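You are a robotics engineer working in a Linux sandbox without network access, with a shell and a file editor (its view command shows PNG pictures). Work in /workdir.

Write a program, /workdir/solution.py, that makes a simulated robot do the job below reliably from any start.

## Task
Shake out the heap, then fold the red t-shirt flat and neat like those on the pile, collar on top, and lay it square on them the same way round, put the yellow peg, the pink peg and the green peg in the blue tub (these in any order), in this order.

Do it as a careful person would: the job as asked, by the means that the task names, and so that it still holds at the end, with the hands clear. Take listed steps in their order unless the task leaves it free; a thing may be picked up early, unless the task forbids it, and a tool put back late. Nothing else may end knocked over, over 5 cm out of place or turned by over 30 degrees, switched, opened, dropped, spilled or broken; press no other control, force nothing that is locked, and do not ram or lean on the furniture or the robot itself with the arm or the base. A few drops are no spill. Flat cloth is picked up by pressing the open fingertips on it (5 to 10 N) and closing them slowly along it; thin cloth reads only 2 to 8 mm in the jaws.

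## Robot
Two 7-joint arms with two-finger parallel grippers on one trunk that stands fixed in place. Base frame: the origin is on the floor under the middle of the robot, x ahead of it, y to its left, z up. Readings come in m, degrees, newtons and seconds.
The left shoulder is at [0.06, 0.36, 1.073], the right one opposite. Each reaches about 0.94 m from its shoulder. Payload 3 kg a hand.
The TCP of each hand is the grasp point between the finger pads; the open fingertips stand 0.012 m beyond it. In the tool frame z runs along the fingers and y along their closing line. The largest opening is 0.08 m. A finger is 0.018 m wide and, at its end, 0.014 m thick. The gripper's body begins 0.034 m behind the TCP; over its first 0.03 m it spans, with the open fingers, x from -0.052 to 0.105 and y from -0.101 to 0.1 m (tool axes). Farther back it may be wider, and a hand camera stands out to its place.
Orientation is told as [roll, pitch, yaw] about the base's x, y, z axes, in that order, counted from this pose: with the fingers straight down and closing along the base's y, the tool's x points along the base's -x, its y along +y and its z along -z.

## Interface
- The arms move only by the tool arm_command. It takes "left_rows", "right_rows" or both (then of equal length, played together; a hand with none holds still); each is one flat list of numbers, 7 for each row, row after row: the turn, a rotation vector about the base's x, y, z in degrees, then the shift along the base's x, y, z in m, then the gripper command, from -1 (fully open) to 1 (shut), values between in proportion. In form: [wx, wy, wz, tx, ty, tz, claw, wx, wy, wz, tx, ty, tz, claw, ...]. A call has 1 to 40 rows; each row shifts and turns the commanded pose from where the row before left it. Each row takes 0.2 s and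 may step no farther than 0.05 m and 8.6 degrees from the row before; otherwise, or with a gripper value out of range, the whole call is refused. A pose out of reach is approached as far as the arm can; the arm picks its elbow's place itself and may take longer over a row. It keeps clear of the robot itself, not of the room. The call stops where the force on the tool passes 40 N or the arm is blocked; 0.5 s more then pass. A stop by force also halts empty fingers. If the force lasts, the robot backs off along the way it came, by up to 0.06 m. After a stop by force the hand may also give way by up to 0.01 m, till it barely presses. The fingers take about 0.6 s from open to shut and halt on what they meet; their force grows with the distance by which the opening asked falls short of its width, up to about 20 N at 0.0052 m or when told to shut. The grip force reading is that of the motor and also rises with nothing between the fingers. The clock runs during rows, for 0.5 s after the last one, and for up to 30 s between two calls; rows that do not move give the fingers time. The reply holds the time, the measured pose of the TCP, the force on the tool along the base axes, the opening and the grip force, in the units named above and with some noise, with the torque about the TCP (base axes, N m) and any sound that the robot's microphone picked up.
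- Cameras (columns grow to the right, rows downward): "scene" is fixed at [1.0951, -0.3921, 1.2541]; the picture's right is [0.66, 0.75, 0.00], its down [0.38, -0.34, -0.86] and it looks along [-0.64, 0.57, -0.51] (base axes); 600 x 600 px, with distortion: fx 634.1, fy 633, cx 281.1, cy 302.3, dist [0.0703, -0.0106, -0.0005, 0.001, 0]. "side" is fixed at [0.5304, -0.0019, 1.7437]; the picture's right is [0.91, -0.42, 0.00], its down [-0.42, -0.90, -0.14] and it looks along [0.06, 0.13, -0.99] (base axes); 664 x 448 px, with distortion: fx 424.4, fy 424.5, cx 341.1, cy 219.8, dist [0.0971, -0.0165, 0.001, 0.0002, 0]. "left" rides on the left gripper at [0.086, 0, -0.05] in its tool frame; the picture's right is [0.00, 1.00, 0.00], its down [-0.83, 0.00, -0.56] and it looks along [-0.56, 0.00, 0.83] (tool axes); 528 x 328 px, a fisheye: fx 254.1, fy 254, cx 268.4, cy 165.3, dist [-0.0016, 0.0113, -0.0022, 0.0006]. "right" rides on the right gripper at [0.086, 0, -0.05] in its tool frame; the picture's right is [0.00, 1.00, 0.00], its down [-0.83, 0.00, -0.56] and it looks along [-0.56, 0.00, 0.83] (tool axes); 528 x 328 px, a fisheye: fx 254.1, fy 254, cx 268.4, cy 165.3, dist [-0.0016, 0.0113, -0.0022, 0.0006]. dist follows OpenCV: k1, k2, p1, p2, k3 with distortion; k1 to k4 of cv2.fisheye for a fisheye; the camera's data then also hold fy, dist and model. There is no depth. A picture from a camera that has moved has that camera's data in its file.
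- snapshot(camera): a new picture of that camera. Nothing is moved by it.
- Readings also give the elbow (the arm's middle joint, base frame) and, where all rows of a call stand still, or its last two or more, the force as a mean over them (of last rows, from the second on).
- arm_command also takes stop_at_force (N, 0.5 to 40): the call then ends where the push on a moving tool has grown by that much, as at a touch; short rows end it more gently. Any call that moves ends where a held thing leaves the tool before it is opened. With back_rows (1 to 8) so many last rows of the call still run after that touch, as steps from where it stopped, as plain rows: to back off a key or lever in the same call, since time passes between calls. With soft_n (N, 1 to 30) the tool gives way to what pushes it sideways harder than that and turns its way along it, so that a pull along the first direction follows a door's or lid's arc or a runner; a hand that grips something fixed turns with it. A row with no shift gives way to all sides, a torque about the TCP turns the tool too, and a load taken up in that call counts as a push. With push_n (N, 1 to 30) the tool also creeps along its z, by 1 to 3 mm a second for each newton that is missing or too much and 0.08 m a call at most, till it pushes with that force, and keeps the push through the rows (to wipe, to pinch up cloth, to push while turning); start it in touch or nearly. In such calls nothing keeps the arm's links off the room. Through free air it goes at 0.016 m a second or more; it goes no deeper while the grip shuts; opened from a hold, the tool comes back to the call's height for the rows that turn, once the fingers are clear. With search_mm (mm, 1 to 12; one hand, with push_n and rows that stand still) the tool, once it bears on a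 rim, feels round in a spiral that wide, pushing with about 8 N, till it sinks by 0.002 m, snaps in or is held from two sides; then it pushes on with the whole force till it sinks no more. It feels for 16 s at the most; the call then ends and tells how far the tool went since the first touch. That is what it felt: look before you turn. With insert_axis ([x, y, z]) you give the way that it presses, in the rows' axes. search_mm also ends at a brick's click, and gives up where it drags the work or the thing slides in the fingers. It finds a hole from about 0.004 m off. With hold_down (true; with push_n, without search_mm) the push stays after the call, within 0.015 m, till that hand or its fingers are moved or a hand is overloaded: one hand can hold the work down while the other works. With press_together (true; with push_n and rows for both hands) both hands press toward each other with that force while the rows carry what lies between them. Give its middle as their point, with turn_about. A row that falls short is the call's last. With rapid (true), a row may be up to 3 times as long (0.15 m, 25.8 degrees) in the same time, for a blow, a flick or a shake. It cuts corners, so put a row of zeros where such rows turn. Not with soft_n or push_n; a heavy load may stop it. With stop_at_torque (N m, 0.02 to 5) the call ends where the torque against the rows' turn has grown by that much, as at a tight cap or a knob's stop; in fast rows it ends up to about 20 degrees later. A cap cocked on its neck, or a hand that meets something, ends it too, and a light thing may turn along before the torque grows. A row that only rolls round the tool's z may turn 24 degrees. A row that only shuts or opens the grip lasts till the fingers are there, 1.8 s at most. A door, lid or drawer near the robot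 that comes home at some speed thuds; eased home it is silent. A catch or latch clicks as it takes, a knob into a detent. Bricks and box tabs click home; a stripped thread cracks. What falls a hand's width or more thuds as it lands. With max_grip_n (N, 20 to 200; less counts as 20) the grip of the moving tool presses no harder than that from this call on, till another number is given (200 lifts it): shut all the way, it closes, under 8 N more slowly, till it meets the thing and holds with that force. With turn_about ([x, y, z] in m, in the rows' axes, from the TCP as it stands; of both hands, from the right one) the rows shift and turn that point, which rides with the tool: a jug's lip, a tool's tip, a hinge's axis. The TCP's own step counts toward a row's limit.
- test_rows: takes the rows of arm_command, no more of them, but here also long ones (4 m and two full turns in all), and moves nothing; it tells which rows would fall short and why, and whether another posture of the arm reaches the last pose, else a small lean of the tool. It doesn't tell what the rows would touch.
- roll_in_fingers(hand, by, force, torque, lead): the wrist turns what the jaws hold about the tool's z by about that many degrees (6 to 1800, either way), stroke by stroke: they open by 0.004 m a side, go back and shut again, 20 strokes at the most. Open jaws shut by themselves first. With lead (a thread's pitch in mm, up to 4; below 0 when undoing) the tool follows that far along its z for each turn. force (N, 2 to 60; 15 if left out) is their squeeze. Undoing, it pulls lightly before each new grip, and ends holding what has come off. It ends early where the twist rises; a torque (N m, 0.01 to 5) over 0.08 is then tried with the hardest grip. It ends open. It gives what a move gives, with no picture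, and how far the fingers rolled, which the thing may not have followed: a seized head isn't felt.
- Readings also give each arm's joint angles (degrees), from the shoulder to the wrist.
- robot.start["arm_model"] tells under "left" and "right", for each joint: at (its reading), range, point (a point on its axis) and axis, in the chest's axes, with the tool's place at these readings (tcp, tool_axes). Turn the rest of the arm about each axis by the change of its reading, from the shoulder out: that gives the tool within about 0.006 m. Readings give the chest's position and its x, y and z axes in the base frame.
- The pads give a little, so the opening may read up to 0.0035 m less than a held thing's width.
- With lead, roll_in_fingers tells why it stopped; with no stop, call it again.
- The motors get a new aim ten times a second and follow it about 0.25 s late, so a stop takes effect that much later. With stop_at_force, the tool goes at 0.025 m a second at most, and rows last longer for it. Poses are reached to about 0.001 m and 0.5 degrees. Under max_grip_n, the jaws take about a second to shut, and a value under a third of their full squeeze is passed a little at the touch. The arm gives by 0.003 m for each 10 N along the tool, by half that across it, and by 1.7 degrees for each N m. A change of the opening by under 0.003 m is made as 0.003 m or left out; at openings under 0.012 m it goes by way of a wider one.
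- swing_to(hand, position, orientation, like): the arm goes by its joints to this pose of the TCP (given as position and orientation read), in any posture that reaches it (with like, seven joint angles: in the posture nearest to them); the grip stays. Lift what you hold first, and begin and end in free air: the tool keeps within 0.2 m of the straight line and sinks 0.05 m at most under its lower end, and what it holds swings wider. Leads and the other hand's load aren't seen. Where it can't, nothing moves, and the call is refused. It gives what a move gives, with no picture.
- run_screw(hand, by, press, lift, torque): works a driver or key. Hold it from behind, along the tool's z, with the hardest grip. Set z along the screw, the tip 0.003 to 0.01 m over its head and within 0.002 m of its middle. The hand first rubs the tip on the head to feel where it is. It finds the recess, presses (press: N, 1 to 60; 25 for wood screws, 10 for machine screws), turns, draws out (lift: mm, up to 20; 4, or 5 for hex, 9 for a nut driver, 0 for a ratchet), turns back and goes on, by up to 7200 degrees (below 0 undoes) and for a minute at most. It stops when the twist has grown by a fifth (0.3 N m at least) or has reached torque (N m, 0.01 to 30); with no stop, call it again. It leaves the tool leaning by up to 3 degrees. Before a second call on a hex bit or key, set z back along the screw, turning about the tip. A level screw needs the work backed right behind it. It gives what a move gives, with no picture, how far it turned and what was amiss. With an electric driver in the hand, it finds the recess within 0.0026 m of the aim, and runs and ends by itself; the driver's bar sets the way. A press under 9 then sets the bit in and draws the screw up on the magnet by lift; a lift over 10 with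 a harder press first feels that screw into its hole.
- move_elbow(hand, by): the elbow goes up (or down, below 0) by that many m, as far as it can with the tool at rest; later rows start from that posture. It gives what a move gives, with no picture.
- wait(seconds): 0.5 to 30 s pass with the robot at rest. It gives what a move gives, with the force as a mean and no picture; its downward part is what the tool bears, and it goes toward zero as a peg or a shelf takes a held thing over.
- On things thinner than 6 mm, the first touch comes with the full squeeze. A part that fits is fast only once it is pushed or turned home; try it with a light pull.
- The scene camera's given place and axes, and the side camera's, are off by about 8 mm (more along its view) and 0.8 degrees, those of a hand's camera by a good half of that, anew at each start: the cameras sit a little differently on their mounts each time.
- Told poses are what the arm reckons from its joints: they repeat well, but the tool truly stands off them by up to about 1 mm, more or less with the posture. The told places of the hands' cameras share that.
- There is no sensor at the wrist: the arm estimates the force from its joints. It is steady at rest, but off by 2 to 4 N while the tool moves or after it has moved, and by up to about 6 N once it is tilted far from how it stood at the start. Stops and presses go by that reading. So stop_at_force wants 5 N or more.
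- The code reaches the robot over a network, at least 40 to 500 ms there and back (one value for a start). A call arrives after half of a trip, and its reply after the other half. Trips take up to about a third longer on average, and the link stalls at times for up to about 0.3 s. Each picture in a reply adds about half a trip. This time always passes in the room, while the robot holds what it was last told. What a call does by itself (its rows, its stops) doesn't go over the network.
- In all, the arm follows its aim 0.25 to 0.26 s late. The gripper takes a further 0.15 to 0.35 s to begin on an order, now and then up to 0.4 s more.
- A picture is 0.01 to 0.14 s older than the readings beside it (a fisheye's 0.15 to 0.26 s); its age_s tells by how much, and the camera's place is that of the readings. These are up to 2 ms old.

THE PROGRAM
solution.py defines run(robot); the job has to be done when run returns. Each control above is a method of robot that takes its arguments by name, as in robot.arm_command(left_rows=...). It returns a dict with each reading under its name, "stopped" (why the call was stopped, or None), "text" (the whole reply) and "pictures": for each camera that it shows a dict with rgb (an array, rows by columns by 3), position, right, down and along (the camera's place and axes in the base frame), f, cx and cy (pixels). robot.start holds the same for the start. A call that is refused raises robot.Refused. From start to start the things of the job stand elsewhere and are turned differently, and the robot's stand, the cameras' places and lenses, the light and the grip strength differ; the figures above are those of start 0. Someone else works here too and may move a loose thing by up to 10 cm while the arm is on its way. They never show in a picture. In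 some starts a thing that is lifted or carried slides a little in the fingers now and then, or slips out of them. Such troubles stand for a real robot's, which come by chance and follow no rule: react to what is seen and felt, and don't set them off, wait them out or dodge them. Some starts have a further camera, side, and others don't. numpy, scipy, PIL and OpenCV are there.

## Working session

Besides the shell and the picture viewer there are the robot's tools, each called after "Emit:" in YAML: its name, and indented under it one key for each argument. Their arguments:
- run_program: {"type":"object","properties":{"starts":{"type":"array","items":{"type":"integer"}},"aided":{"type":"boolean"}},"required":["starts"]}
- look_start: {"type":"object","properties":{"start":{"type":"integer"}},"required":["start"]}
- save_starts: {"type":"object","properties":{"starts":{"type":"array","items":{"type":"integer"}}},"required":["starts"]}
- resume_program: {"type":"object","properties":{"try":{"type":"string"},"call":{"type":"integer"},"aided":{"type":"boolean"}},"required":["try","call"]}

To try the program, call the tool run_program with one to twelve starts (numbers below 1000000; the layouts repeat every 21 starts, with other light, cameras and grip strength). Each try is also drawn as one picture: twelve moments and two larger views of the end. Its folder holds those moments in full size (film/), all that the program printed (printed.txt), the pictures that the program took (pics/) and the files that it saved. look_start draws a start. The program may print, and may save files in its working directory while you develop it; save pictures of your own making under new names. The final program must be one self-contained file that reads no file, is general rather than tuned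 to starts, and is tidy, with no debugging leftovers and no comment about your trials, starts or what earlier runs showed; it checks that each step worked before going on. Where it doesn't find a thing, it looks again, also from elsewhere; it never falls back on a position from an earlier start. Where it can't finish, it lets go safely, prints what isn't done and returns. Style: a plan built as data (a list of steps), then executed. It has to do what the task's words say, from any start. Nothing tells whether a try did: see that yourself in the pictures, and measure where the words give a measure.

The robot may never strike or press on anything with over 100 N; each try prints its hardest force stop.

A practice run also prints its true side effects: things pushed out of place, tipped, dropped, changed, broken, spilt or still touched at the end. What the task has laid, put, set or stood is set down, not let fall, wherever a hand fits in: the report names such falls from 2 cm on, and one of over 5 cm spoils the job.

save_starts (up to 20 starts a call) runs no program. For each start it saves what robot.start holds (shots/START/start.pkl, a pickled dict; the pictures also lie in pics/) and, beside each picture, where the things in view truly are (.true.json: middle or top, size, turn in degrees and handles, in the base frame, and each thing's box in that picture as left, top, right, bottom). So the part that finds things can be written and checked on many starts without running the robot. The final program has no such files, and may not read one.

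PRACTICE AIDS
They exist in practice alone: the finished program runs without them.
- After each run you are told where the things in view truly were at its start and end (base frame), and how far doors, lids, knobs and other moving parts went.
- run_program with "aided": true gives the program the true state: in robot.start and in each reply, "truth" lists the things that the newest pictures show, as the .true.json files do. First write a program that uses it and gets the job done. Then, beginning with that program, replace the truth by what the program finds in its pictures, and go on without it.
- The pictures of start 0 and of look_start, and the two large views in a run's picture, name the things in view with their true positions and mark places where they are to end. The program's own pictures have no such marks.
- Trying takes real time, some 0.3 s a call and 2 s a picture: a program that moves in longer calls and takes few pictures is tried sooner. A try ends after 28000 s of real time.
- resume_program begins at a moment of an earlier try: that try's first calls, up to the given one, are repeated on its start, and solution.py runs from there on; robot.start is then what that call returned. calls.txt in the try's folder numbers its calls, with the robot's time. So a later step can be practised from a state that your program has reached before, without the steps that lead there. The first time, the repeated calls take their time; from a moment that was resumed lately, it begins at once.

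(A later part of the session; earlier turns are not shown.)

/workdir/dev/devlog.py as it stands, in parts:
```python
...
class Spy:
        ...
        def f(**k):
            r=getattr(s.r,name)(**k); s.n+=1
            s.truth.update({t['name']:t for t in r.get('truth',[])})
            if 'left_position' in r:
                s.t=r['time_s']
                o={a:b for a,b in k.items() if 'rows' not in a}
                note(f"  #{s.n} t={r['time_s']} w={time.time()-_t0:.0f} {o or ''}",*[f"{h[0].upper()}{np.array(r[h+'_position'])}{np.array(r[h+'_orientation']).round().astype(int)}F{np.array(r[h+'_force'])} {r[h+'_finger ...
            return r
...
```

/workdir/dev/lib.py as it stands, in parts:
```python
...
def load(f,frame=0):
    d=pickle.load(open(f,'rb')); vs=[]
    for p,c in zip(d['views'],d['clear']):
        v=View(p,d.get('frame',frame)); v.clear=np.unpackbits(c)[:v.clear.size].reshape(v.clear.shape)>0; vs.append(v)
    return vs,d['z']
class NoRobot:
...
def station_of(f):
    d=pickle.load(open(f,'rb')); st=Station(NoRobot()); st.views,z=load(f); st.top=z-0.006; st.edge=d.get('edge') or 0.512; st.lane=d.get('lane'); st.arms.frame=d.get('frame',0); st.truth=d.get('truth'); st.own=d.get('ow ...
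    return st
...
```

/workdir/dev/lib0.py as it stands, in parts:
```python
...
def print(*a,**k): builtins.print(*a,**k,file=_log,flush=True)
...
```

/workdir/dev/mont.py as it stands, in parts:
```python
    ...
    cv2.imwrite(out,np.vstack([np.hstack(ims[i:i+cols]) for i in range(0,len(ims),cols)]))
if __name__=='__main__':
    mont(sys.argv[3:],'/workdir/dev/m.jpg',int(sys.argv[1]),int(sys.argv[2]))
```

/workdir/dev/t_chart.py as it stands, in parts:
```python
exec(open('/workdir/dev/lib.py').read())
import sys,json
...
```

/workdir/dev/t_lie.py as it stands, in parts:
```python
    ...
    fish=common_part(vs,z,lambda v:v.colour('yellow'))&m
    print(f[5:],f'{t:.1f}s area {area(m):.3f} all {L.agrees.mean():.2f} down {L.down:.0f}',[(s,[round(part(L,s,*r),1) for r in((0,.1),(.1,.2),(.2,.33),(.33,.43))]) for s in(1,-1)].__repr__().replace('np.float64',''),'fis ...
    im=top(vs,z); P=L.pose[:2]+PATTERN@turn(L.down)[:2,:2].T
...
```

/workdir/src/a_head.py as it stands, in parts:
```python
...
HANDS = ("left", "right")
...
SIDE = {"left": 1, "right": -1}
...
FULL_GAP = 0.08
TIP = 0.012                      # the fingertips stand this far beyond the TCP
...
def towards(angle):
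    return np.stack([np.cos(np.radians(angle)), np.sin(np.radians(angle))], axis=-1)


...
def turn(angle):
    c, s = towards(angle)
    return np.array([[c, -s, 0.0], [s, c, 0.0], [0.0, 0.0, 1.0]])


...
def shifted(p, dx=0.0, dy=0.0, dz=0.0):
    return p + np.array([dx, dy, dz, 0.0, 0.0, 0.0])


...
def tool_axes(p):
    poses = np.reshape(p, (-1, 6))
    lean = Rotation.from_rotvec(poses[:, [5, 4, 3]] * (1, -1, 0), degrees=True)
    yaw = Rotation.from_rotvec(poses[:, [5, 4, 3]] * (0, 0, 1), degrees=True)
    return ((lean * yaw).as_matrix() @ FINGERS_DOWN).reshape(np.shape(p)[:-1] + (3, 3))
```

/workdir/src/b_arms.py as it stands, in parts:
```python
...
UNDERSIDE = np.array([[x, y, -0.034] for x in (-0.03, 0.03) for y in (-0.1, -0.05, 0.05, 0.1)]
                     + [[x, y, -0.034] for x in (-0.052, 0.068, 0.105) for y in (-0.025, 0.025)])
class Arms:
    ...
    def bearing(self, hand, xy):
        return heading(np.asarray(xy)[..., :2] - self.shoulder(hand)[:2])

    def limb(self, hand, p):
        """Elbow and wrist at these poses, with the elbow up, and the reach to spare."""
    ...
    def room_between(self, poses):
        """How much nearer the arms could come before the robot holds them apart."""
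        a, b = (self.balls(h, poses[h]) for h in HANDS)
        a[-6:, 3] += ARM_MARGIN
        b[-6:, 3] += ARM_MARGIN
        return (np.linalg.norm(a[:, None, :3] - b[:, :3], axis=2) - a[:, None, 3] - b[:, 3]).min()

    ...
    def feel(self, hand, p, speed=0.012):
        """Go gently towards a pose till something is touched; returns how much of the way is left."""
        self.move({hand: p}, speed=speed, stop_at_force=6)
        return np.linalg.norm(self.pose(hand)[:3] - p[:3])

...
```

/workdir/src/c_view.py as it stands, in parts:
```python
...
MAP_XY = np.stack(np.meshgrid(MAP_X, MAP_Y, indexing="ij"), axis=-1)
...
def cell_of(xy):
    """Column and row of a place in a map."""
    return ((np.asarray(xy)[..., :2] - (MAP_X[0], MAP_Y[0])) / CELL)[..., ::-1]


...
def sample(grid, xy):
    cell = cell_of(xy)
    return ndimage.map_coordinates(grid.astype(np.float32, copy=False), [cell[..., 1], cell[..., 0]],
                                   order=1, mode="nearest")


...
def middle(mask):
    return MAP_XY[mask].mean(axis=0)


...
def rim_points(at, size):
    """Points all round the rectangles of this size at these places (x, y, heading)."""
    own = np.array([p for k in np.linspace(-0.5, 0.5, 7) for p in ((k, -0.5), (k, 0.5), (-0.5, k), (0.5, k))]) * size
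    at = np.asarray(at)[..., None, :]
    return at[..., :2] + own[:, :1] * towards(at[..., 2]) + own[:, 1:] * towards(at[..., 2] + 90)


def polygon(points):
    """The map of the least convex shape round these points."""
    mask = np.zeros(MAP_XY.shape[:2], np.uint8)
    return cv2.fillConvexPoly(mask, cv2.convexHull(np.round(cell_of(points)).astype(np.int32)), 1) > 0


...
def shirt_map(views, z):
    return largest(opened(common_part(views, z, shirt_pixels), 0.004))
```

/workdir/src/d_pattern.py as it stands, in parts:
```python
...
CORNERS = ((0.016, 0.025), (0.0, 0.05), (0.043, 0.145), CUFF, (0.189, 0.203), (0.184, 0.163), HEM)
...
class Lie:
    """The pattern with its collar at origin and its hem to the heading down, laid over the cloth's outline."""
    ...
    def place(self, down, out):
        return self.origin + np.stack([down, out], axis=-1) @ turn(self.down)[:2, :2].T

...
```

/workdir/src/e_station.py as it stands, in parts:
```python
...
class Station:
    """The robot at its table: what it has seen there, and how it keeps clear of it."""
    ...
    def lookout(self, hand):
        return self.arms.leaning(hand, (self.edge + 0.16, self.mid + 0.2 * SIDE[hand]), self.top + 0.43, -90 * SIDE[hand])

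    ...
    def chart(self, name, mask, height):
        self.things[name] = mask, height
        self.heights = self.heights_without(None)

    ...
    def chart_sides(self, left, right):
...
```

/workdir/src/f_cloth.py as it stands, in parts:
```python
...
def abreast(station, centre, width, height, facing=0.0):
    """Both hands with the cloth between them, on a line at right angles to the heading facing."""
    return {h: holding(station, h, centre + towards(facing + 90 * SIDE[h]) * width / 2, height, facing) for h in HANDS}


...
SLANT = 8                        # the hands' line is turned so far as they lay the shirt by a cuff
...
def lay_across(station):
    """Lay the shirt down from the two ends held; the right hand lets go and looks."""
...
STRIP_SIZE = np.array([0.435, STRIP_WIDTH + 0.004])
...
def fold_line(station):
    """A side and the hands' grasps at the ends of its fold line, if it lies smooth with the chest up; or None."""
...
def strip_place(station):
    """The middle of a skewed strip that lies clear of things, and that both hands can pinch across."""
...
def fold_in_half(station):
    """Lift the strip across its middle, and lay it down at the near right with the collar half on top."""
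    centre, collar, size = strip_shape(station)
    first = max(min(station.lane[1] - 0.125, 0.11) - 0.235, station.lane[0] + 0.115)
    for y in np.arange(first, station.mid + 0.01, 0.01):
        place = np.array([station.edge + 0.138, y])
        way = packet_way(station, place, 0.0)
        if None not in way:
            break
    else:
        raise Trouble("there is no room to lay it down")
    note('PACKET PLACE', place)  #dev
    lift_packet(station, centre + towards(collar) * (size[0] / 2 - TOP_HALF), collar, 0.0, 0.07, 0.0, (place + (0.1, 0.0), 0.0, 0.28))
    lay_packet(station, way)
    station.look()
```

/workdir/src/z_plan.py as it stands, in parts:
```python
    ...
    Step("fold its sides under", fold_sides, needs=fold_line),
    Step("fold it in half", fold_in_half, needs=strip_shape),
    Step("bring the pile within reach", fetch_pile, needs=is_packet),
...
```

Emit:
run_program:
  starts: [0,1,2,3,4,5,6,7,8,9,10]
  aided: true

```text
start 0: the program ran to its end; ended at 28 s after 15 calls; force stops 0; side effects: none; picture: runs/032_start0/film.png
truly, at the start (base frame, m): small red t-shirt middle [0.77, -0.113, 0.775], its own corners (two of the hem, then the upper outer ends) [[0.763, -0.157, 0.741], [0.743, -0.107, 0.742], [0.76, 0.003, 0.741], [0.828, -0.153, 0.741]], the middle of its top edge [0.771, -0.083, 0.796], 18% lying open; yellow peg middle [0.555, 0.381, 0.749], turned -144.0 degrees; peg tub top [0.643, 0.187, 0.744], turned -58.0 degrees; pink peg middle [0.641, 0.384, 0.749], turned -94.0 degrees; green peg middle [0.702, 0.365, 0.749], turned -90.0 degrees; blue tub middle [0.643, 0.187, 0.765], turned -58.0 degrees
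truly, at the end (base frame, m): small red t-shirt middle [0.77, -0.113, 0.775], its own corners (two of the hem, then the upper outer ends) [[0.763, -0.157, 0.741], [0.743, -0.107, 0.742], [0.76, 0.003, 0.741], [0.828, -0.153, 0.741]], the middle of its top edge [0.771, -0.083, 0.796], 18% lying open; yellow peg middle [0.555, 0.381, 0.749], turned -144.0 degrees; peg tub top [0.643, 0.187, 0.744], turned -58.0 degrees; pink peg middle [0.641, 0.384, 0.749], turned -94.0 degrees; green peg middle [0.702, 0.365, 0.749], turned -90.0 degrees; folded green t-shirt middle [0.895, 0.178, 0.771], turned -85.0 degrees; blue tub middle [0.643, 0.187, 0.765], turned -58.0 degrees; folded blue t-shirt middle [0.899, 0.182, 0.75], turned -87.0 degrees; washing basket middle [0.791, -0.487, 0.785], turned -5.0 degrees

start 1: the program ran to its end; ended at 24 s after 15 calls; force stops 0; side effects: none; picture: runs/032_start1/film.png
truly, at the start (base frame, m): small red t-shirt middle [0.773, -0.041, 0.772], its own corners (two of the hem, then the upper outer ends) [[0.694, -0.046, 0.741], [0.766, -0.037, 0.741], [0.822, -0.139, 0.741], [0.718, 0.036, 0.741]], the middle of its top edge [0.857, -0.063, 0.745], 21% lying open; yellow peg middle [0.574, 0.437, 0.749], turned -91.0 degrees; peg tub top [0.632, 0.259, 0.744], turned -89.0 degrees; pink peg middle [0.634, 0.416, 0.749], turned -93.0 degrees; green peg middle [0.701, 0.436, 0.749], turned -104.0 degrees; blue tub middle [0.632, 0.259, 0.765], turned -89.0 degrees
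truly, at the end (base frame, m): small red t-shirt middle [0.773, -0.041, 0.772], its own corners (two of the hem, then the upper outer ends) [[0.694, -0.046, 0.741], [0.766, -0.037, 0.741], [0.822, -0.139, 0.741], [0.718, 0.036, 0.741]], the middle of its top edge [0.857, -0.063, 0.745], 21% lying open; yellow peg middle [0.574, 0.437, 0.749], turned -91.0 degrees; peg tub top [0.632, 0.259, 0.744], turned -89.0 degrees; pink peg middle [0.634, 0.416, 0.749], turned -93.0 degrees; green peg middle [0.701, 0.436, 0.749], turned -104.0 degrees; folded green t-shirt middle [0.849, 0.23, 0.771], turned -86.0 degrees; folded blue t-shirt middle [0.853, 0.234, 0.75], turned -87.0 degrees; blue tub middle [0.632, 0.259, 0.765], turned -89.0 degrees; washing basket middle [0.779, -0.447, 0.785], turned -5.0 degrees

start 2: the program ran to its end; ended at 26 s after 15 calls; force stops 0; side effects: none; picture: runs/032_start2/film.png
truly, at the start (base frame, m): small red t-shirt middle [0.767, -0.11, 0.772], its own corners (two of the hem, then the upper outer ends) [[0.846, -0.105, 0.741], [0.774, -0.114, 0.741], [0.718, -0.011, 0.741], [0.822, -0.186, 0.741]], the middle of its top edge [0.683, -0.087, 0.745], 20% lying open; yellow peg middle [0.584, 0.412, 0.749], turned -92.0 degrees; peg tub top [0.608, 0.218, 0.744], turned -97.0 degrees; pink peg middle [0.635, 0.358, 0.749], turned -83.0 degrees; green peg middle [0.687, 0.375, 0.749], turned -92.0 degrees; blue tub middle [0.608, 0.218, 0.765], turned -97.0 degrees
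truly, at the end (base frame, m): small red t-shirt middle [0.767, -0.11, 0.772], its own corners (two of the hem, then the upper outer ends) [[0.846, -0.105, 0.741], [0.774, -0.114, 0.741], [0.718, -0.011, 0.741], [0.822, -0.186, 0.741]], the middle of its top edge [0.683, -0.087, 0.745], 20% lying open; yellow peg middle [0.584, 0.412, 0.749], turned -92.0 degrees; peg tub top [0.608, 0.218, 0.744], turned -97.0 degrees; pink peg middle [0.635, 0.358, 0.749], turned -83.0 degrees; green peg middle [0.687, 0.375, 0.749], turned -92.0 degrees; folded green t-shirt middle [0.873, 0.237, 0.771], turned -108.0 degrees; folded blue t-shirt middle [0.874, 0.238, 0.75], turned -110.0 degrees; blue tub middle [0.608, 0.218, 0.765], turned -97.0 degrees; washing basket middle [0.721, -0.519, 0.785], turned -4.0 degrees

start 3: the program ran to its end; ended at 28 s after 15 calls; force stops 0; side effects: none; picture: runs/032_start3/film.png
truly, at the start (base frame, m): small red t-shirt middle [0.77, -0.063, 0.775], its own corners (two of the hem, then the upper outer ends) [[0.763, -0.107, 0.741], [0.743, -0.057, 0.742], [0.76, 0.053, 0.741], [0.828, -0.103, 0.741]], the middle of its top edge [0.771, -0.033, 0.796], 18% lying open; yellow peg middle [0.561, 0.465, 0.749], turned 102.0 degrees; peg tub top [0.635, 0.287, 0.744], turned -67.0 degrees; pink peg middle [0.621, 0.459, 0.749], turned -80.0 degrees; green peg middle [0.69, 0.451, 0.749], turned -70.0 degrees; blue tub middle [0.635, 0.287, 0.765], turned -67.0 degrees; folded green t-shirt middle [0.889, 0.269, 0.771], turned -95.0 degrees; folded blue t-shirt middle [0.89, 0.266, 0.75], turned -97.0 degrees
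truly, at the end (base frame, m): small red t-shirt middle [0.77, -0.063, 0.775], its own corners (two of the hem, then the upper outer ends) [[0.763, -0.107, 0.741], [0.743, -0.057, 0.742], [0.76, 0.053, 0.741], [0.828, -0.103, 0.741]], the middle of its top edge [0.771, -0.033, 0.796], 18% lying open; yellow peg middle [0.561, 0.465, 0.749], turned 102.0 degrees; peg tub top [0.635, 0.287, 0.744], turned -67.0 degrees; pink peg middle [0.621, 0.459, 0.749], turned -80.0 degrees; green peg middle [0.69, 0.451, 0.749], turned -70.0 degrees; folded green t-shirt middle [0.889, 0.269, 0.771], turned -95.0 degrees; blue tub middle [0.635, 0.287, 0.765], turned -67.0 degrees; folded blue t-shirt middle [0.89, 0.266, 0.75], turned -97.0 degrees; washing basket middle [0.726, -0.458, 0.785], turned -2.0 degrees

start 4: the program ran to its end; ended at 29 s after 15 calls; force stops 0; side effects: none; picture: runs/032_start4/film.png
truly, at the start (base frame, m): small red t-shirt middle [0.773, -0.041, 0.772], its own corners (two of the hem, then the upper outer ends) [[0.694, -0.046, 0.741], [0.766, -0.037, 0.741], [0.822, -0.139, 0.741], [0.718, 0.036, 0.741]], the middle of its top edge [0.857, -0.063, 0.745], 21% lying open; yellow peg middle [0.564, 0.46, 0.749], turned -70.0 degrees; peg tub top [0.62, 0.277, 0.744], turned -76.0 degrees; pink peg middle [0.629, 0.464, 0.749], turned -107.0 degrees; green peg middle [0.702, 0.442, 0.749], turned -91.0 degrees; blue tub middle [0.62, 0.277, 0.765], turned -76.0 degrees
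truly, at the end (base frame, m): small red t-shirt middle [0.773, -0.041, 0.772], its own corners (two of the hem, then the upper outer ends) [[0.694, -0.046, 0.741], [0.766, -0.037, 0.741], [0.822, -0.139, 0.741], [0.718, 0.036, 0.741]], the middle of its top edge [0.857, -0.063, 0.745], 21% lying open; yellow peg middle [0.564, 0.46, 0.749], turned -70.0 degrees; peg tub top [0.62, 0.277, 0.744], turned -76.0 degrees; pink peg middle [0.629, 0.464, 0.749], turned -107.0 degrees; green peg middle [0.702, 0.442, 0.749], turned -91.0 degrees; folded green t-shirt middle [0.871, 0.268, 0.771], turned -80.0 degrees; folded blue t-shirt middle [0.874, 0.275, 0.75], turned -81.0 degrees; blue tub middle [0.62, 0.277, 0.765], turned -76.0 degrees; washing basket middle [0.804, -0.445, 0.785], turned 0.0 degrees

start 5: the program ran to its end; ended at 29 s after 15 calls; force stops 0; side effects: none; picture: runs/032_start5/film.png
truly, at the start (base frame, m): small red t-shirt middle [0.767, -0.009, 0.772], its own corners (two of the hem, then the upper outer ends) [[0.846, -0.005, 0.741], [0.774, -0.014, 0.741], [0.718, 0.089, 0.741], [0.822, -0.086, 0.741]], the middle of its top edge [0.683, 0.013, 0.745], 20% lying open; yellow peg middle [0.57, 0.5, 0.749], turned -91.0 degrees; peg tub top [0.624, 0.276, 0.744], turned -72.0 degrees; pink peg middle [0.629, 0.446, 0.749], turned -101.0 degrees; green peg middle [0.688, 0.472, 0.749], turned -105.0 degrees; blue tub middle [0.624, 0.276, 0.765], turned -72.0 degrees
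truly, at the end (base frame, m): small red t-shirt middle [0.767, -0.009, 0.772], its own corners (two of the hem, then the upper outer ends) [[0.846, -0.005, 0.741], [0.774, -0.014, 0.741], [0.718, 0.089, 0.741], [0.822, -0.086, 0.741]], the middle of its top edge [0.683, 0.013, 0.745], 20% lying open; yellow peg middle [0.57, 0.5, 0.749], turned -91.0 degrees; peg tub top [0.624, 0.276, 0.744], turned -72.0 degrees; pink peg middle [0.629, 0.446, 0.749], turned -101.0 degrees; green peg middle [0.688, 0.472, 0.749], turned -105.0 degrees; folded green t-shirt middle [0.891, 0.378, 0.771], turned -93.0 degrees; blue tub middle [0.624, 0.276, 0.765], turned -72.0 degrees; folded blue t-shirt middle [0.892, 0.376, 0.75], turned -95.0 degrees; washing basket middle [0.791, -0.361, 0.785], turned 8.0 degrees

start 6: the program ran to its end; ended at 28 s after 15 calls; force stops 0; side effects: none; picture: runs/032_start6/film.png
truly, at the start (base frame, m): small red t-shirt middle [0.767, -0.109, 0.772], its own corners (two of the hem, then the upper outer ends) [[0.846, -0.105, 0.741], [0.774, -0.114, 0.741], [0.718, -0.011, 0.741], [0.822, -0.186, 0.741]], the middle of its top edge [0.683, -0.087, 0.745], 20% lying open; yellow peg middle [0.555, 0.422, 0.749], turned -33.0 degrees; peg tub top [0.606, 0.209, 0.744], turned -86.0 degrees; pink peg middle [0.634, 0.337, 0.749], turned -102.0 degrees; green peg middle [0.705, 0.384, 0.749], turned -111.0 degrees; blue tub middle [0.606, 0.209, 0.765], turned -86.0 degrees
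truly, at the end (base frame, m): small red t-shirt middle [0.767, -0.109, 0.772], its own corners (two of the hem, then the upper outer ends) [[0.846, -0.105, 0.741], [0.774, -0.114, 0.741], [0.718, -0.011, 0.741], [0.822, -0.186, 0.741]], the middle of its top edge [0.683, -0.087, 0.745], 20% lying open; yellow peg middle [0.555, 0.422, 0.749], turned -33.0 degrees; peg tub top [0.606, 0.209, 0.744], turned -86.0 degrees; pink peg middle [0.634, 0.337, 0.749], turned -102.0 degrees; green peg middle [0.705, 0.384, 0.749], turned -111.0 degrees; folded green t-shirt middle [0.88, 0.265, 0.771], turned -88.0 degrees; folded blue t-shirt middle [0.883, 0.267, 0.75], turned -90.0 degrees; blue tub middle [0.606, 0.209, 0.765], turned -86.0 degrees; washing basket middle [0.726, -0.488, 0.785], turned -11.0 degrees

start 7: the program ran to its end; ended at 32 s after 15 calls; force stops 0; side effects: none; picture: runs/032_start7/film.png
truly, at the start (base frame, m): small red t-shirt middle [0.77, -0.037, 0.775], its own corners (two of the hem, then the upper outer ends) [[0.777, 0.007, 0.741], [0.797, -0.043, 0.742], [0.779, -0.153, 0.741], [0.712, 0.003, 0.741]], the middle of its top edge [0.769, -0.066, 0.797], 18% lying open; yellow peg middle [0.584, 0.42, 0.749], turned -93.0 degrees; peg tub top [0.641, 0.296, 0.744], turned -94.0 degrees; pink peg middle [0.63, 0.442, 0.749], turned -83.0 degrees; green peg middle [0.684, 0.449, 0.749], turned -96.0 degrees; blue tub middle [0.641, 0.296, 0.765], turned -94.0 degrees
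truly, at the end (base frame, m): small red t-shirt middle [0.77, -0.037, 0.775], its own corners (two of the hem, then the upper outer ends) [[0.777, 0.007, 0.741], [0.797, -0.043, 0.742], [0.779, -0.153, 0.741], [0.712, 0.003, 0.741]], the middle of its top edge [0.769, -0.066, 0.797], 18% lying open; yellow peg middle [0.584, 0.42, 0.749], turned -93.0 degrees; peg tub top [0.641, 0.296, 0.744], turned -94.0 degrees; pink peg middle [0.63, 0.442, 0.749], turned -83.0 degrees; green peg middle [0.684, 0.449, 0.749], turned -96.0 degrees; folded green t-shirt middle [0.874, 0.338, 0.771], turned -69.0 degrees; blue tub middle [0.641, 0.296, 0.765], turned -94.0 degrees; folded blue t-shirt middle [0.875, 0.34, 0.75], turned -71.0 degrees; washing basket middle [0.797, -0.43, 0.785], turned 1.0 degrees

start 8: the program ran to its end; ended at 25 s after 15 calls; force stops 0; side effects: none; picture: runs/032_start8/film.png
truly, at the start (base frame, m): small red t-shirt middle [0.77, -0.013, 0.775], its own corners (two of the hem, then the upper outer ends) [[0.763, -0.057, 0.741], [0.743, -0.007, 0.742], [0.76, 0.103, 0.741], [0.828, -0.053, 0.741]], the middle of its top edge [0.771, 0.017, 0.796], 18% lying open; yellow peg middle [0.57, 0.49, 0.749], turned -93.0 degrees; peg tub top [0.626, 0.324, 0.744], turned -85.0 degrees; pink peg middle [0.633, 0.49, 0.749], turned -107.0 degrees; green peg middle [0.709, 0.501, 0.749], turned -59.0 degrees; blue tub middle [0.626, 0.324, 0.765], turned -85.0 degrees
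truly, at the end (base frame, m): small red t-shirt middle [0.77, -0.013, 0.775], its own corners (two of the hem, then the upper outer ends) [[0.763, -0.057, 0.741], [0.743, -0.007, 0.742], [0.76, 0.103, 0.741], [0.828, -0.053, 0.741]], the middle of its top edge [0.771, 0.017, 0.796], 18% lying open; yellow peg middle [0.57, 0.49, 0.749], turned -93.0 degrees; peg tub top [0.626, 0.324, 0.744], turned -85.0 degrees; pink peg middle [0.633, 0.49, 0.749], turned -107.0 degrees; green peg middle [0.709, 0.501, 0.749], turned -59.0 degrees; folded green t-shirt middle [0.863, 0.312, 0.771], turned -106.0 degrees; folded blue t-shirt middle [0.864, 0.311, 0.75], turned -107.0 degrees; blue tub middle [0.626, 0.324, 0.765], turned -85.0 degrees; washing basket middle [0.727, -0.413, 0.785], turned 3.0 degrees

start 9: the program ran to its end; ended at 29 s after 14 calls; force stops 0; side effects: none; picture: runs/032_start9/film.png
truly, at the start (base frame, m): small red t-shirt middle [0.536, -0.549, 0.772], its own corners (two of the hem, then the upper outer ends) [[0.595, -0.601, 0.741], [0.538, -0.557, 0.741], [0.57, -0.445, 0.741], [0.52, -0.642, 0.741]], the middle of its top edge [0.492, -0.474, 0.745], 20% lying open; yellow peg middle [0.719, -0.091, 0.749], turned -122.0 degrees; peg tub top [0.666, -0.24, 0.744], turned -145.0 degrees; pink peg middle [0.784, -0.109, 0.749], turned -138.0 degrees; green peg middle [0.786, -0.166, 0.749], turned -136.0 degrees
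truly, at the end (base frame, m): small red t-shirt middle [0.536, -0.549, 0.772], its own corners (two of the hem, then the upper outer ends) [[0.595, -0.601, 0.741], [0.538, -0.557, 0.741], [0.57, -0.445, 0.741], [0.52, -0.642, 0.741]], the middle of its top edge [0.492, -0.474, 0.745], 20% lying open; yellow peg middle [0.719, -0.091, 0.749], turned -122.0 degrees; peg tub top [0.666, -0.24, 0.744], turned -145.0 degrees; pink peg middle [0.784, -0.109, 0.749], turned -138.0 degrees; green peg middle [0.786, -0.166, 0.749], turned -136.0 degrees; blue tub middle [0.666, -0.24, 0.765], turned -145.0 degrees; folded green t-shirt middle [0.861, -0.396, 0.771], turned -128.0 degrees; folded blue t-shirt middle [0.867, -0.394, 0.75], turned -129.0 degrees; washing basket middle [0.277, -0.837, 0.785], turned -58.0 degrees
TROUBLE the left hand fell short of [ 0.745  0.362  1.121  0.    69.835  4.805] at [  0.727   0.328   1.13  -18.235  64.519   2.491]

start 10: the program ran to its end; ended at 24 s after 15 calls; force stops 0; side effects: none; picture: runs/032_start10/film.png
truly, at the start (base frame, m): small red t-shirt middle [0.773, 0.009, 0.772], its own corners (two of the hem, then the upper outer ends) [[0.694, 0.004, 0.741], [0.766, 0.013, 0.741], [0.822, -0.089, 0.741], [0.718, 0.086, 0.741]], the middle of its top edge [0.857, -0.013, 0.745], 21% lying open; yellow peg middle [0.57, 0.49, 0.749], turned -90.0 degrees; peg tub top [0.642, 0.324, 0.744], turned -57.0 degrees; pink peg middle [0.627, 0.47, 0.749], turned -91.0 degrees; green peg middle [0.683, 0.474, 0.749], turned -94.0 degrees; blue tub middle [0.642, 0.324, 0.765], turned -57.0 degrees
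truly, at the end (base frame, m): small red t-shirt middle [0.773, 0.009, 0.772], its own corners (two of the hem, then the upper outer ends) [[0.694, 0.004, 0.741], [0.766, 0.013, 0.741], [0.822, -0.089, 0.741], [0.718, 0.086, 0.741]], the middle of its top edge [0.857, -0.013, 0.745], 21% lying open; yellow peg middle [0.57, 0.49, 0.749], turned -90.0 degrees; peg tub top [0.642, 0.324, 0.744], turned -57.0 degrees; pink peg middle [0.627, 0.47, 0.749], turned -91.0 degrees; green peg middle [0.683, 0.474, 0.749], turned -94.0 degrees; folded green t-shirt middle [0.881, 0.332, 0.771], turned -87.0 degrees; blue tub middle [0.642, 0.324, 0.765], turned -57.0 degrees; folded blue t-shirt middle [0.885, 0.335, 0.75], turned -89.0 degrees; washing basket middle [0.794, -0.364, 0.785], turned 12.0 degrees
```

Emit:
run_program:
  starts: [11,12,13,14,15,16,17,18,19,20]
  aided: true

```text
start 11: the program ran to its end; ended at 29 s after 15 calls; force stops 0; side effects: none; picture: runs/033_start11/film.png
truly, at the start (base frame, m): small red t-shirt middle [0.77, -0.113, 0.775], its own corners (two of the hem, then the upper outer ends) [[0.763, -0.157, 0.741], [0.743, -0.107, 0.742], [0.76, 0.003, 0.741], [0.828, -0.153, 0.741]], the middle of its top edge [0.771, -0.083, 0.796], 18% lying open; yellow peg middle [0.547, 0.441, 0.749], turned 102.0 degrees; peg tub top [0.607, 0.237, 0.744], turned -88.0 degrees; pink peg middle [0.625, 0.406, 0.749], turned -75.0 degrees; green peg middle [0.677, 0.394, 0.749], turned -85.0 degrees; blue tub middle [0.607, 0.237, 0.765], turned -88.0 degrees
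truly, at the end (base frame, m): small red t-shirt middle [0.77, -0.113, 0.775], its own corners (two of the hem, then the upper outer ends) [[0.763, -0.157, 0.741], [0.743, -0.107, 0.742], [0.76, 0.003, 0.741], [0.828, -0.153, 0.741]], the middle of its top edge [0.771, -0.083, 0.796], 18% lying open; yellow peg middle [0.547, 0.441, 0.749], turned 102.0 degrees; peg tub top [0.607, 0.237, 0.744], turned -88.0 degrees; pink peg middle [0.625, 0.406, 0.749], turned -75.0 degrees; green peg middle [0.677, 0.394, 0.749], turned -85.0 degrees; folded green t-shirt middle [0.848, 0.21, 0.771], turned -97.0 degrees; folded blue t-shirt middle [0.849, 0.205, 0.75], turned -98.0 degrees; blue tub middle [0.607, 0.237, 0.765], turned -88.0 degrees; washing basket middle [0.768, -0.492, 0.785], turned -1.0 degrees

start 12: the program ran to its end; ended at 23 s after 15 calls; force stops 0; side effects: none; picture: runs/033_start12/film.png
truly, at the start (base frame, m): small red t-shirt middle [0.767, -0.11, 0.772], its own corners (two of the hem, then the upper outer ends) [[0.846, -0.105, 0.741], [0.774, -0.114, 0.741], [0.718, -0.011, 0.741], [0.822, -0.186, 0.741]], the middle of its top edge [0.683, -0.087, 0.745], 20% lying open; yellow peg middle [0.57, 0.39, 0.749], turned -90.0 degrees; peg tub top [0.605, 0.229, 0.744], turned -87.0 degrees; pink peg middle [0.63, 0.398, 0.749], turned -69.0 degrees; green peg middle [0.706, 0.404, 0.749], turned -97.0 degrees; blue tub middle [0.605, 0.229, 0.765], turned -87.0 degrees
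truly, at the end (base frame, m): small red t-shirt middle [0.767, -0.11, 0.772], its own corners (two of the hem, then the upper outer ends) [[0.846, -0.105, 0.741], [0.774, -0.114, 0.741], [0.718, -0.011, 0.741], [0.822, -0.186, 0.741]], the middle of its top edge [0.683, -0.087, 0.745], 20% lying open; yellow peg middle [0.57, 0.39, 0.749], turned -90.0 degrees; peg tub top [0.605, 0.229, 0.744], turned -87.0 degrees; pink peg middle [0.63, 0.398, 0.749], turned -69.0 degrees; green peg middle [0.706, 0.404, 0.749], turned -97.0 degrees; folded green t-shirt middle [0.843, 0.215, 0.771], turned -84.0 degrees; folded blue t-shirt middle [0.846, 0.22, 0.75], turned -86.0 degrees; blue tub middle [0.605, 0.229, 0.765], turned -87.0 degrees; washing basket middle [0.766, -0.468, 0.785], turned -6.0 degrees

start 13: the program ran to its end; ended at 26 s after 15 calls; force stops 0; side effects: none; picture: runs/033_start13/film.png
truly, at the start (base frame, m): small red t-shirt middle [0.77, -0.013, 0.775], its own corners (two of the hem, then the upper outer ends) [[0.763, -0.057, 0.741], [0.743, -0.007, 0.742], [0.761, 0.102, 0.741], [0.828, -0.053, 0.741]], the middle of its top edge [0.771, 0.016, 0.796], 18% lying open; yellow peg middle [0.577, 0.486, 0.749], turned -77.0 degrees; peg tub top [0.611, 0.286, 0.744], turned -83.0 degrees; pink peg middle [0.642, 0.46, 0.749], turned -92.0 degrees; green peg middle [0.703, 0.45, 0.749], turned -101.0 degrees; blue tub middle [0.611, 0.286, 0.765], turned -83.0 degrees
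truly, at the end (base frame, m): small red t-shirt middle [0.77, -0.013, 0.775], its own corners (two of the hem, then the upper outer ends) [[0.763, -0.057, 0.741], [0.743, -0.007, 0.742], [0.761, 0.102, 0.741], [0.828, -0.053, 0.741]], the middle of its top edge [0.771, 0.016, 0.796], 18% lying open; yellow peg middle [0.577, 0.486, 0.749], turned -77.0 degrees; peg tub top [0.611, 0.286, 0.744], turned -83.0 degrees; pink peg middle [0.642, 0.46, 0.749], turned -92.0 degrees; green peg middle [0.703, 0.45, 0.749], turned -101.0 degrees; folded green t-shirt middle [0.894, 0.379, 0.771], turned -84.0 degrees; blue tub middle [0.611, 0.286, 0.765], turned -83.0 degrees; folded blue t-shirt middle [0.897, 0.385, 0.75], turned -85.0 degrees

start 14: the program ran to its end; ended at 27 s after 15 calls; force stops 0; side effects: none; picture: runs/033_start14/film.png
truly, at the start (base frame, m): small red t-shirt middle [0.77, -0.113, 0.775], its own corners (two of the hem, then the upper outer ends) [[0.763, -0.157, 0.741], [0.743, -0.107, 0.742], [0.761, 0.002, 0.741], [0.828, -0.153, 0.741]], the middle of its top edge [0.771, -0.084, 0.796], 18% lying open; yellow peg middle [0.563, 0.424, 0.749], turned 124.0 degrees; peg tub top [0.633, 0.235, 0.744], turned -113.0 degrees; pink peg middle [0.636, 0.412, 0.749], turned -82.0 degrees; green peg middle [0.687, 0.401, 0.749], turned -86.0 degrees; blue tub middle [0.633, 0.235, 0.765], turned -113.0 degrees
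truly, at the end (base frame, m): small red t-shirt middle [0.77, -0.113, 0.775], its own corners (two of the hem, then the upper outer ends) [[0.763, -0.157, 0.741], [0.743, -0.107, 0.742], [0.761, 0.002, 0.741], [0.828, -0.153, 0.741]], the middle of its top edge [0.771, -0.084, 0.796], 18% lying open; yellow peg middle [0.563, 0.424, 0.749], turned 124.0 degrees; peg tub top [0.633, 0.235, 0.744], turned -113.0 degrees; pink peg middle [0.636, 0.412, 0.749], turned -82.0 degrees; green peg middle [0.687, 0.401, 0.749], turned -86.0 degrees; folded green t-shirt middle [0.893, 0.249, 0.771], turned -103.0 degrees; blue tub middle [0.633, 0.235, 0.765], turned -113.0 degrees; folded blue t-shirt middle [0.894, 0.246, 0.75], turned -105.0 degrees; washing basket middle [0.763, -0.465, 0.785], turned 5.0 degrees

start 15: the program ran to its end; ended at 25 s after 15 calls; force stops 0; side effects: none; picture: runs/033_start15/film.png
truly, at the start (base frame, m): small red t-shirt middle [0.773, 0.059, 0.772], its own corners (two of the hem, then the upper outer ends) [[0.694, 0.055, 0.741], [0.766, 0.064, 0.741], [0.822, -0.039, 0.741], [0.718, 0.136, 0.741]], the middle of its top edge [0.857, 0.037, 0.745], 21% lying open; yellow peg middle [0.55, 0.538, 0.749], turned -135.0 degrees; peg tub top [0.621, 0.331, 0.744], turned -85.0 degrees; pink peg middle [0.632, 0.492, 0.749], turned -108.0 degrees; green peg middle [0.685, 0.522, 0.749], turned -86.0 degrees; blue tub middle [0.621, 0.331, 0.765], turned -85.0 degrees
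truly, at the end (base frame, m): small red t-shirt middle [0.773, 0.059, 0.772], its own corners (two of the hem, then the upper outer ends) [[0.694, 0.055, 0.741], [0.766, 0.064, 0.741], [0.822, -0.039, 0.741], [0.718, 0.136, 0.741]], the middle of its top edge [0.857, 0.037, 0.745], 21% lying open; yellow peg middle [0.55, 0.538, 0.749], turned -135.0 degrees; peg tub top [0.621, 0.331, 0.744], turned -85.0 degrees; pink peg middle [0.632, 0.492, 0.749], turned -108.0 degrees; green peg middle [0.685, 0.522, 0.749], turned -86.0 degrees; folded green t-shirt middle [0.892, 0.321, 0.771], turned -94.0 degrees; blue tub middle [0.621, 0.331, 0.765], turned -85.0 degrees; folded blue t-shirt middle [0.894, 0.319, 0.75], turned -95.0 degrees; washing basket middle [0.789, -0.318, 0.785], turned 15.0 degrees

start 16: the program ran to its end; ended at 8 s after 4 calls; force stops 0; side effects: none; picture: runs/033_start16/film.png
truly, at the start (base frame, m): small red t-shirt middle [0.536, -0.549, 0.772], its own corners (two of the hem, then the upper outer ends) [[0.595, -0.601, 0.741], [0.538, -0.557, 0.741], [0.57, -0.445, 0.741], [0.52, -0.642, 0.741]], the middle of its top edge [0.492, -0.474, 0.745], 20% lying open; yellow peg middle [0.744, -0.042, 0.749], turned -4.0 degrees; peg tub top [0.661, -0.197, 0.744], turned -128.0 degrees; pink peg middle [0.795, -0.095, 0.749], turned -135.0 degrees; green peg middle [0.819, -0.157, 0.749], turned -134.0 degrees; blue tub middle [0.661, -0.197, 0.765], turned -128.0 degrees
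truly, at the end (base frame, m): small red t-shirt middle [0.536, -0.549, 0.772], its own corners (two of the hem, then the upper outer ends) [[0.595, -0.601, 0.741], [0.538, -0.557, 0.741], [0.57, -0.445, 0.741], [0.52, -0.642, 0.741]], the middle of its top edge [0.492, -0.474, 0.745], 20% lying open; yellow peg middle [0.744, -0.042, 0.749], turned -4.0 degrees; peg tub top [0.661, -0.197, 0.744], turned -128.0 degrees; pink peg middle [0.795, -0.095, 0.749], turned -135.0 degrees; green peg middle [0.819, -0.157, 0.749], turned -134.0 degrees; blue tub middle [0.661, -0.197, 0.765], turned -128.0 degrees
TROUBLE the left hand fell short of [0.541 0.26  1.18  0.    0.    0.   ] at [ 0.522  0.268  1.18   1.8   -0.097 -0.103]

start 17: the program ran to its end; ended at 24 s after 15 calls; force stops 0; side effects: none; picture: runs/033_start17/film.png
truly, at the start (base frame, m): small red t-shirt middle [0.77, -0.013, 0.775], its own corners (two of the hem, then the upper outer ends) [[0.763, -0.057, 0.741], [0.743, -0.007, 0.742], [0.761, 0.102, 0.741], [0.828, -0.053, 0.741]], the middle of its top edge [0.771, 0.016, 0.796], 18% lying open; yellow peg middle [0.572, 0.502, 0.749], turned -94.0 degrees; peg tub top [0.62, 0.369, 0.744], turned -88.0 degrees; pink peg middle [0.63, 0.51, 0.749], turned -99.0 degrees; green peg middle [0.684, 0.504, 0.749], turned -100.0 degrees; blue tub middle [0.62, 0.369, 0.765], turned -88.0 degrees
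truly, at the end (base frame, m): small red t-shirt middle [0.77, -0.013, 0.775], its own corners (two of the hem, then the upper outer ends) [[0.763, -0.057, 0.741], [0.743, -0.007, 0.742], [0.761, 0.102, 0.741], [0.828, -0.053, 0.741]], the middle of its top edge [0.771, 0.016, 0.796], 18% lying open; yellow peg middle [0.572, 0.502, 0.749], turned -94.0 degrees; peg tub top [0.62, 0.369, 0.744], turned -88.0 degrees; pink peg middle [0.63, 0.51, 0.749], turned -99.0 degrees; green peg middle [0.684, 0.504, 0.749], turned -100.0 degrees; folded green t-shirt middle [0.858, 0.335, 0.771], turned -101.0 degrees; folded blue t-shirt middle [0.859, 0.331, 0.75], turned -102.0 degrees; blue tub middle [0.62, 0.369, 0.765], turned -88.0 degrees; washing basket middle [0.754, -0.389, 0.785], turned 7.0 degrees

start 18: the program ran to its end; ended at 29 s after 15 calls; force stops 0; side effects: none; picture: runs/033_start18/film.png
truly, at the start (base frame, m): small red t-shirt middle [0.77, -0.113, 0.775], its own corners (two of the hem, then the upper outer ends) [[0.763, -0.157, 0.741], [0.743, -0.107, 0.742], [0.761, 0.002, 0.741], [0.828, -0.153, 0.741]], the middle of its top edge [0.771, -0.084, 0.796], 18% lying open; yellow peg middle [0.552, 0.372, 0.749], turned 74.0 degrees; peg tub top [0.616, 0.187, 0.744], turned -75.0 degrees; pink peg middle [0.615, 0.399, 0.749], turned -77.0 degrees; green peg middle [0.682, 0.352, 0.749], turned -86.0 degrees; blue tub middle [0.616, 0.187, 0.765], turned -75.0 degrees
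truly, at the end (base frame, m): small red t-shirt middle [0.77, -0.113, 0.775], its own corners (two of the hem, then the upper outer ends) [[0.763, -0.157, 0.741], [0.743, -0.107, 0.742], [0.761, 0.002, 0.741], [0.828, -0.153, 0.741]], the middle of its top edge [0.771, -0.084, 0.796], 18% lying open; yellow peg middle [0.552, 0.372, 0.749], turned 74.0 degrees; peg tub top [0.616, 0.187, 0.744], turned -75.0 degrees; pink peg middle [0.615, 0.399, 0.749], turned -77.0 degrees; green peg middle [0.682, 0.352, 0.749], turned -86.0 degrees; folded green t-shirt middle [0.887, 0.281, 0.771], turned -97.0 degrees; blue tub middle [0.616, 0.187, 0.765], turned -75.0 degrees; folded blue t-shirt middle [0.888, 0.276, 0.75], turned -98.0 degrees; washing basket middle [0.733, -0.472, 0.785], turned -3.0 degrees

start 19: the program ran to its end; ended at 29 s after 15 calls; force stops 0; side effects: none; picture: runs/033_start19/film.png
truly, at the start (base frame, m): small red t-shirt middle [0.767, -0.01, 0.772], its own corners (two of the hem, then the upper outer ends) [[0.846, -0.005, 0.741], [0.774, -0.014, 0.741], [0.718, 0.089, 0.741], [0.822, -0.086, 0.741]], the middle of its top edge [0.683, 0.013, 0.745], 20% lying open; yellow peg middle [0.58, 0.504, 0.749], turned -101.0 degrees; peg tub top [0.645, 0.342, 0.744], turned -96.0 degrees; pink peg middle [0.63, 0.505, 0.749], turned -95.0 degrees; green peg middle [0.687, 0.482, 0.749], turned -74.0 degrees; blue tub middle [0.645, 0.342, 0.765], turned -96.0 degrees
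truly, at the end (base frame, m): small red t-shirt middle [0.767, -0.01, 0.772], its own corners (two of the hem, then the upper outer ends) [[0.846, -0.005, 0.741], [0.774, -0.014, 0.741], [0.718, 0.089, 0.741], [0.822, -0.086, 0.741]], the middle of its top edge [0.683, 0.013, 0.745], 20% lying open; yellow peg middle [0.58, 0.504, 0.749], turned -101.0 degrees; peg tub top [0.645, 0.342, 0.744], turned -96.0 degrees; pink peg middle [0.63, 0.505, 0.749], turned -95.0 degrees; green peg middle [0.687, 0.482, 0.749], turned -74.0 degrees; folded green t-shirt middle [0.867, 0.389, 0.771], turned -86.0 degrees; blue tub middle [0.645, 0.342, 0.765], turned -96.0 degrees; folded blue t-shirt middle [0.871, 0.393, 0.75], turned -87.0 degrees; washing basket middle [0.797, -0.401, 0.785], turned 8.0 degrees

start 20: the program ran to its end; ended at 30 s after 15 calls; force stops 0; side effects: none; picture: runs/033_start20/film.png
truly, at the start (base frame, m): small red t-shirt middle [0.77, -0.087, 0.775], its own corners (two of the hem, then the upper outer ends) [[0.777, -0.044, 0.741], [0.797, -0.094, 0.742], [0.779, -0.203, 0.741], [0.712, -0.048, 0.741]], the middle of its top edge [0.769, -0.117, 0.797], 18% lying open; yellow peg middle [0.552, 0.438, 0.749], turned -94.0 degrees; peg tub top [0.609, 0.218, 0.744], turned -97.0 degrees; pink peg middle [0.636, 0.446, 0.749], turned 86.0 degrees; green peg middle [0.697, 0.41, 0.749], turned -88.0 degrees; blue tub middle [0.609, 0.218, 0.765], turned -97.0 degrees; folded green t-shirt middle [0.851, 0.238, 0.771], turned -90.0 degrees
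truly, at the end (base frame, m): small red t-shirt middle [0.77, -0.087, 0.775], its own corners (two of the hem, then the upper outer ends) [[0.777, -0.044, 0.741], [0.797, -0.094, 0.742], [0.779, -0.203, 0.741], [0.712, -0.048, 0.741]], the middle of its top edge [0.769, -0.117, 0.797], 18% lying open; yellow peg middle [0.552, 0.438, 0.749], turned -94.0 degrees; peg tub top [0.609, 0.218, 0.744], turned -97.0 degrees; pink peg middle [0.636, 0.446, 0.749], turned 86.0 degrees; green peg middle [0.697, 0.41, 0.749], turned -88.0 degrees; folded green t-shirt middle [0.851, 0.238, 0.771], turned -90.0 degrees; folded blue t-shirt middle [0.853, 0.239, 0.75], turned -92.0 degrees; blue tub middle [0.609, 0.218, 0.765], turned -97.0 degrees; washing basket middle [0.761, -0.491, 0.785], turned -1.0 degrees
```

```bash
cd /workdir && cat > dev/dry.py <<'EOF'
"""kinematic dry run of the cloth and pile steps on the charted layouts, with made-up shirt shapes"""
exec(open('/workdir/dev/lib.py').read())
import sys
VERB=os.environ.get('V','').split(',')
def note(*a):
    if a[0].strip() in VERB: print('      ',*a)
class _S:
    truth={}
    def own(s): return None
_spy=[_S()]
def rect_map(c,a,s): return polygon(rim_points(np.r_[c[:2],a],np.array(s[:2])))
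def chart_of(n): return pickle.load(open(sorted(glob.glob(f'/workdir/runs/03[2-3]_start{n}/chart.pkl'))[-1],'rb'))
class Kin(Arms):
    def pose(s,h): return s.at[h].copy()
    def opening(s,h): return 0.004 if s.gap[h]==0 else s.gap[h]
    def jaws(s,gaps,**k): s.gap.update(gaps)
    def move(s,ways,speed=0.22,gaps=None,rest=0,**o):
        s.gap.update(gaps or {}); ways={h:[s.at[h],*np.atleast_2d(w)] for h,w in ways.items()}
        if o.get('stop_at_force')==5: ways={h:[w[0],shifted(w[0],dy=SIDE[h]*(s.span-(s.at['left'][1]-s.at['right'][1]))/2)] for h,w in ways.items()}
        bad={}
        for i in range(len(next(iter(ways.values())))-1):
            for t in np.linspace(0,1,7)[1:]:
                for h,w in ways.items():
                    p=s.at[h]=w[i]+(w[i+1]-w[i])*t; sp=s.limb(h,p)[2]
                    if sp<-0.008: bad['reach '+h]=min(bad.get('reach '+h,(0,)),(round(sp,3),i,tuple(p.round(2))))
                    tw=-SIDE[h]*(p[3]-s.bearing(h,p))
                    if not -100<tw<190: bad['twist '+h]=(round(tw),i)
                    u=p[:3]+UNDERSIDE@tool_axes(p).T; u=np.vstack([u,[p[:3]+tool_axes(p)@(0,k*(s.gap[h]/2+0.007),TIP-0.003) for k in(-1,1)]])
                    c=(u[:,2]-s.st.top-sample(s.true,u)*1.0)[sample(s.true,u)>0.01]
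                    if len(c) and c.min()<0 and not s.sliding: bad['hit '+h]=min(bad.get('hit '+h,(0,)),(round(c.min(),3),i,tuple(p.round(2))))
                r=s.room_between(s.at)
                if r<-0.006: bad['room']=min(bad.get('room',(0,)),(round(r,3),i,t))
        if bad:
            import traceback; print('    !',[f.name for f in traceback.extract_stack()[-4:-1]],str(bad).replace('np.float64',''))
        return False
def setup(n):
    d=chart_of(n); st=Station(NoRobot()); st.arms=a=Kin(NoRobot()); a.st=st; a.frame=d['frame']; a.span=0.5; a.sliding=False
    st.edge,st.lane,st.top=d['edge'],d['lane'],d['top']; st.T={k:(turn(-a.frame)@t['centre'],t.get('yaw',0)-a.frame,t['size']) for k,t in d['truth'].items() if 'size' in t}
    s0=station_of(glob.glob(f'/workdir/runs/03[2-3]_start{n}/v02*.pkl')[0]); s0.shirt=shirt_map(s0.views,s0.top+0.006); s0.lane=middle(s0.shirt)[1]+np.array([-.3,.3]); s0.chart_sides(*s0.views)
    for k,v in s0.things.items(): st.chart(k,*v)
    st.heap=s0.shirt; st.lane=s0.lane
    a.true=np.max([rect_map(*st.T[k])*np.float32(h) for k,h in(('washing basket',.09),('blue tub',.05),('folded green t-shirt',.042)) if k in st.T],axis=0)
    a.at={h:st.lookout(h) for h in HANDS}
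    def look(hands=HANDS): a.move({h:st.lookout(h) for h in hands},gaps=dict.fromkeys(hands,FULL_GAP))
    st.look=look
    return st
def shape(origin,down,cut=None):
    half=np.array(CORNERS); c=np.vstack([half,half[::-1]*(1,-1)])
    if cut: c=cut(c)
    m=np.zeros(MAP_XY.shape[:2],np.uint8); return cv2.fillPoly(m,[np.round(cell_of(Lie(None,origin,down).place(*c.T))).astype(np.int32)],1)>0
def print_on(st): return st.chest
def flat(st,x,y,down,up):
    st.shirt=shape((x,y),down); st.chest=(np.linalg.norm(MAP_XY-Lie(None,(x,y),down).place(.15,0),axis=2)<0.03)&up
def attempt(f,*a):
    try: return f(*a)
    except Trouble as e: print('    TROUBLE',f.__name__,e)
def cloth(st,rng):
    a=st.arms; st.holds={'left':-90,'right':90}; a.gap={h:0.0 for h in HANDS}; a.at=abreast(st,np.array([st.edge+.14,st.mid]),0.4,0.1); a.span=0.5
    lay_across(st)
    c=a.at['left'][:2]-0.205*towards(90+SLANT); o=c+towards(SLANT)*(0.42-0.275)+rng.normal(0,0.006,2)
    st.shirt=shape(o,180+SLANT,lambda c:np.maximum(c,(0.14,-9)))&(MAP_XY[...,0]>0.4)
    a.span=0.32; attempt(spread,st)
    for up,x,side in((False,0.15,1),(True,0.16,1),(True,0.235,-1)):
        y=a.lay[0]+0.404-a.lay[1]/2+rng.normal(0,0.008); flat(st,st.edge+x+rng.normal(0,0.01),y,-90+rng.normal(0,4),up)
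        if side<0: st.shirt&=MAP_XY[...,0]<st.edge+x+0.16
        else: st.shirt&=MAP_XY[...,0]>st.edge+x-0.16
        a.at={h:st.lookout(h) for h in HANDS}
        if not up:
            a.span=0.36; keep=st.look
            def look(hands=HANDS): keep(hands); st.shirt=st.shirt&False
            st.look=look; attempt(face_up,st); st.look=keep
        elif fold_line(st) is None: print('    no fold line',side,y)
        else: a.span=0.38; attempt(fold_sides,st)
    try: c=strip_place(st)
    except Trouble: return
    globals()['strip_shape']=lambda st:(c+rng.normal(0,0.006,2),65+rng.normal(0,2),STRIP_SIZE); attempt(fold_in_half,st)
_note=note
def note(*a):
    if a[0]=='LAY': cur.arms.lay=a[1:3]
    if a[0]=='PACKET PLACE': cur.packet=a[1]
    _note(*a)
if __name__=='__main__':
  for n in map(int,sys.argv[1:]):
    cur=st=setup(n); print(n,'lane',st.lane,'edge %.3f top %.3f frame %.1f'%(st.edge,st.top,st.arms.frame)); cloth(st,np.random.default_rng(n))
EOF
time V=TAKE,LAY,FOLD,"PACKET PLACE" python3 dev/dry.py 0 5 15 2>&1 | cut -c1-260
```

```text
Traceback (most recent call last):
  File "/workdir/dev/dry.py", line 84, in <module>
    cur=st=setup(n); print(n,'lane',st.lane,'edge %.3f top %.3f frame %.1f'%(st.edge,st.top,st.arms.frame)); cloth(st,np.random.default_rng(n))
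           ~~~~~^^^
  File "/workdir/dev/dry.py", line 38, in setup
    st.edge,st.lane,st.top=d['edge'],d['lane'],d['top']; st.T={k:(turn(-a.frame)@t['centre'],t.get('yaw',0)-a.frame,t['size']) for k,t in d['truth'].items() if 'size' in t}
                                                                                 ~^^^^^^^^^^
KeyError: 'centre'
real	0m0.663s
user	0m0.765s
sys	0m0.092s
```

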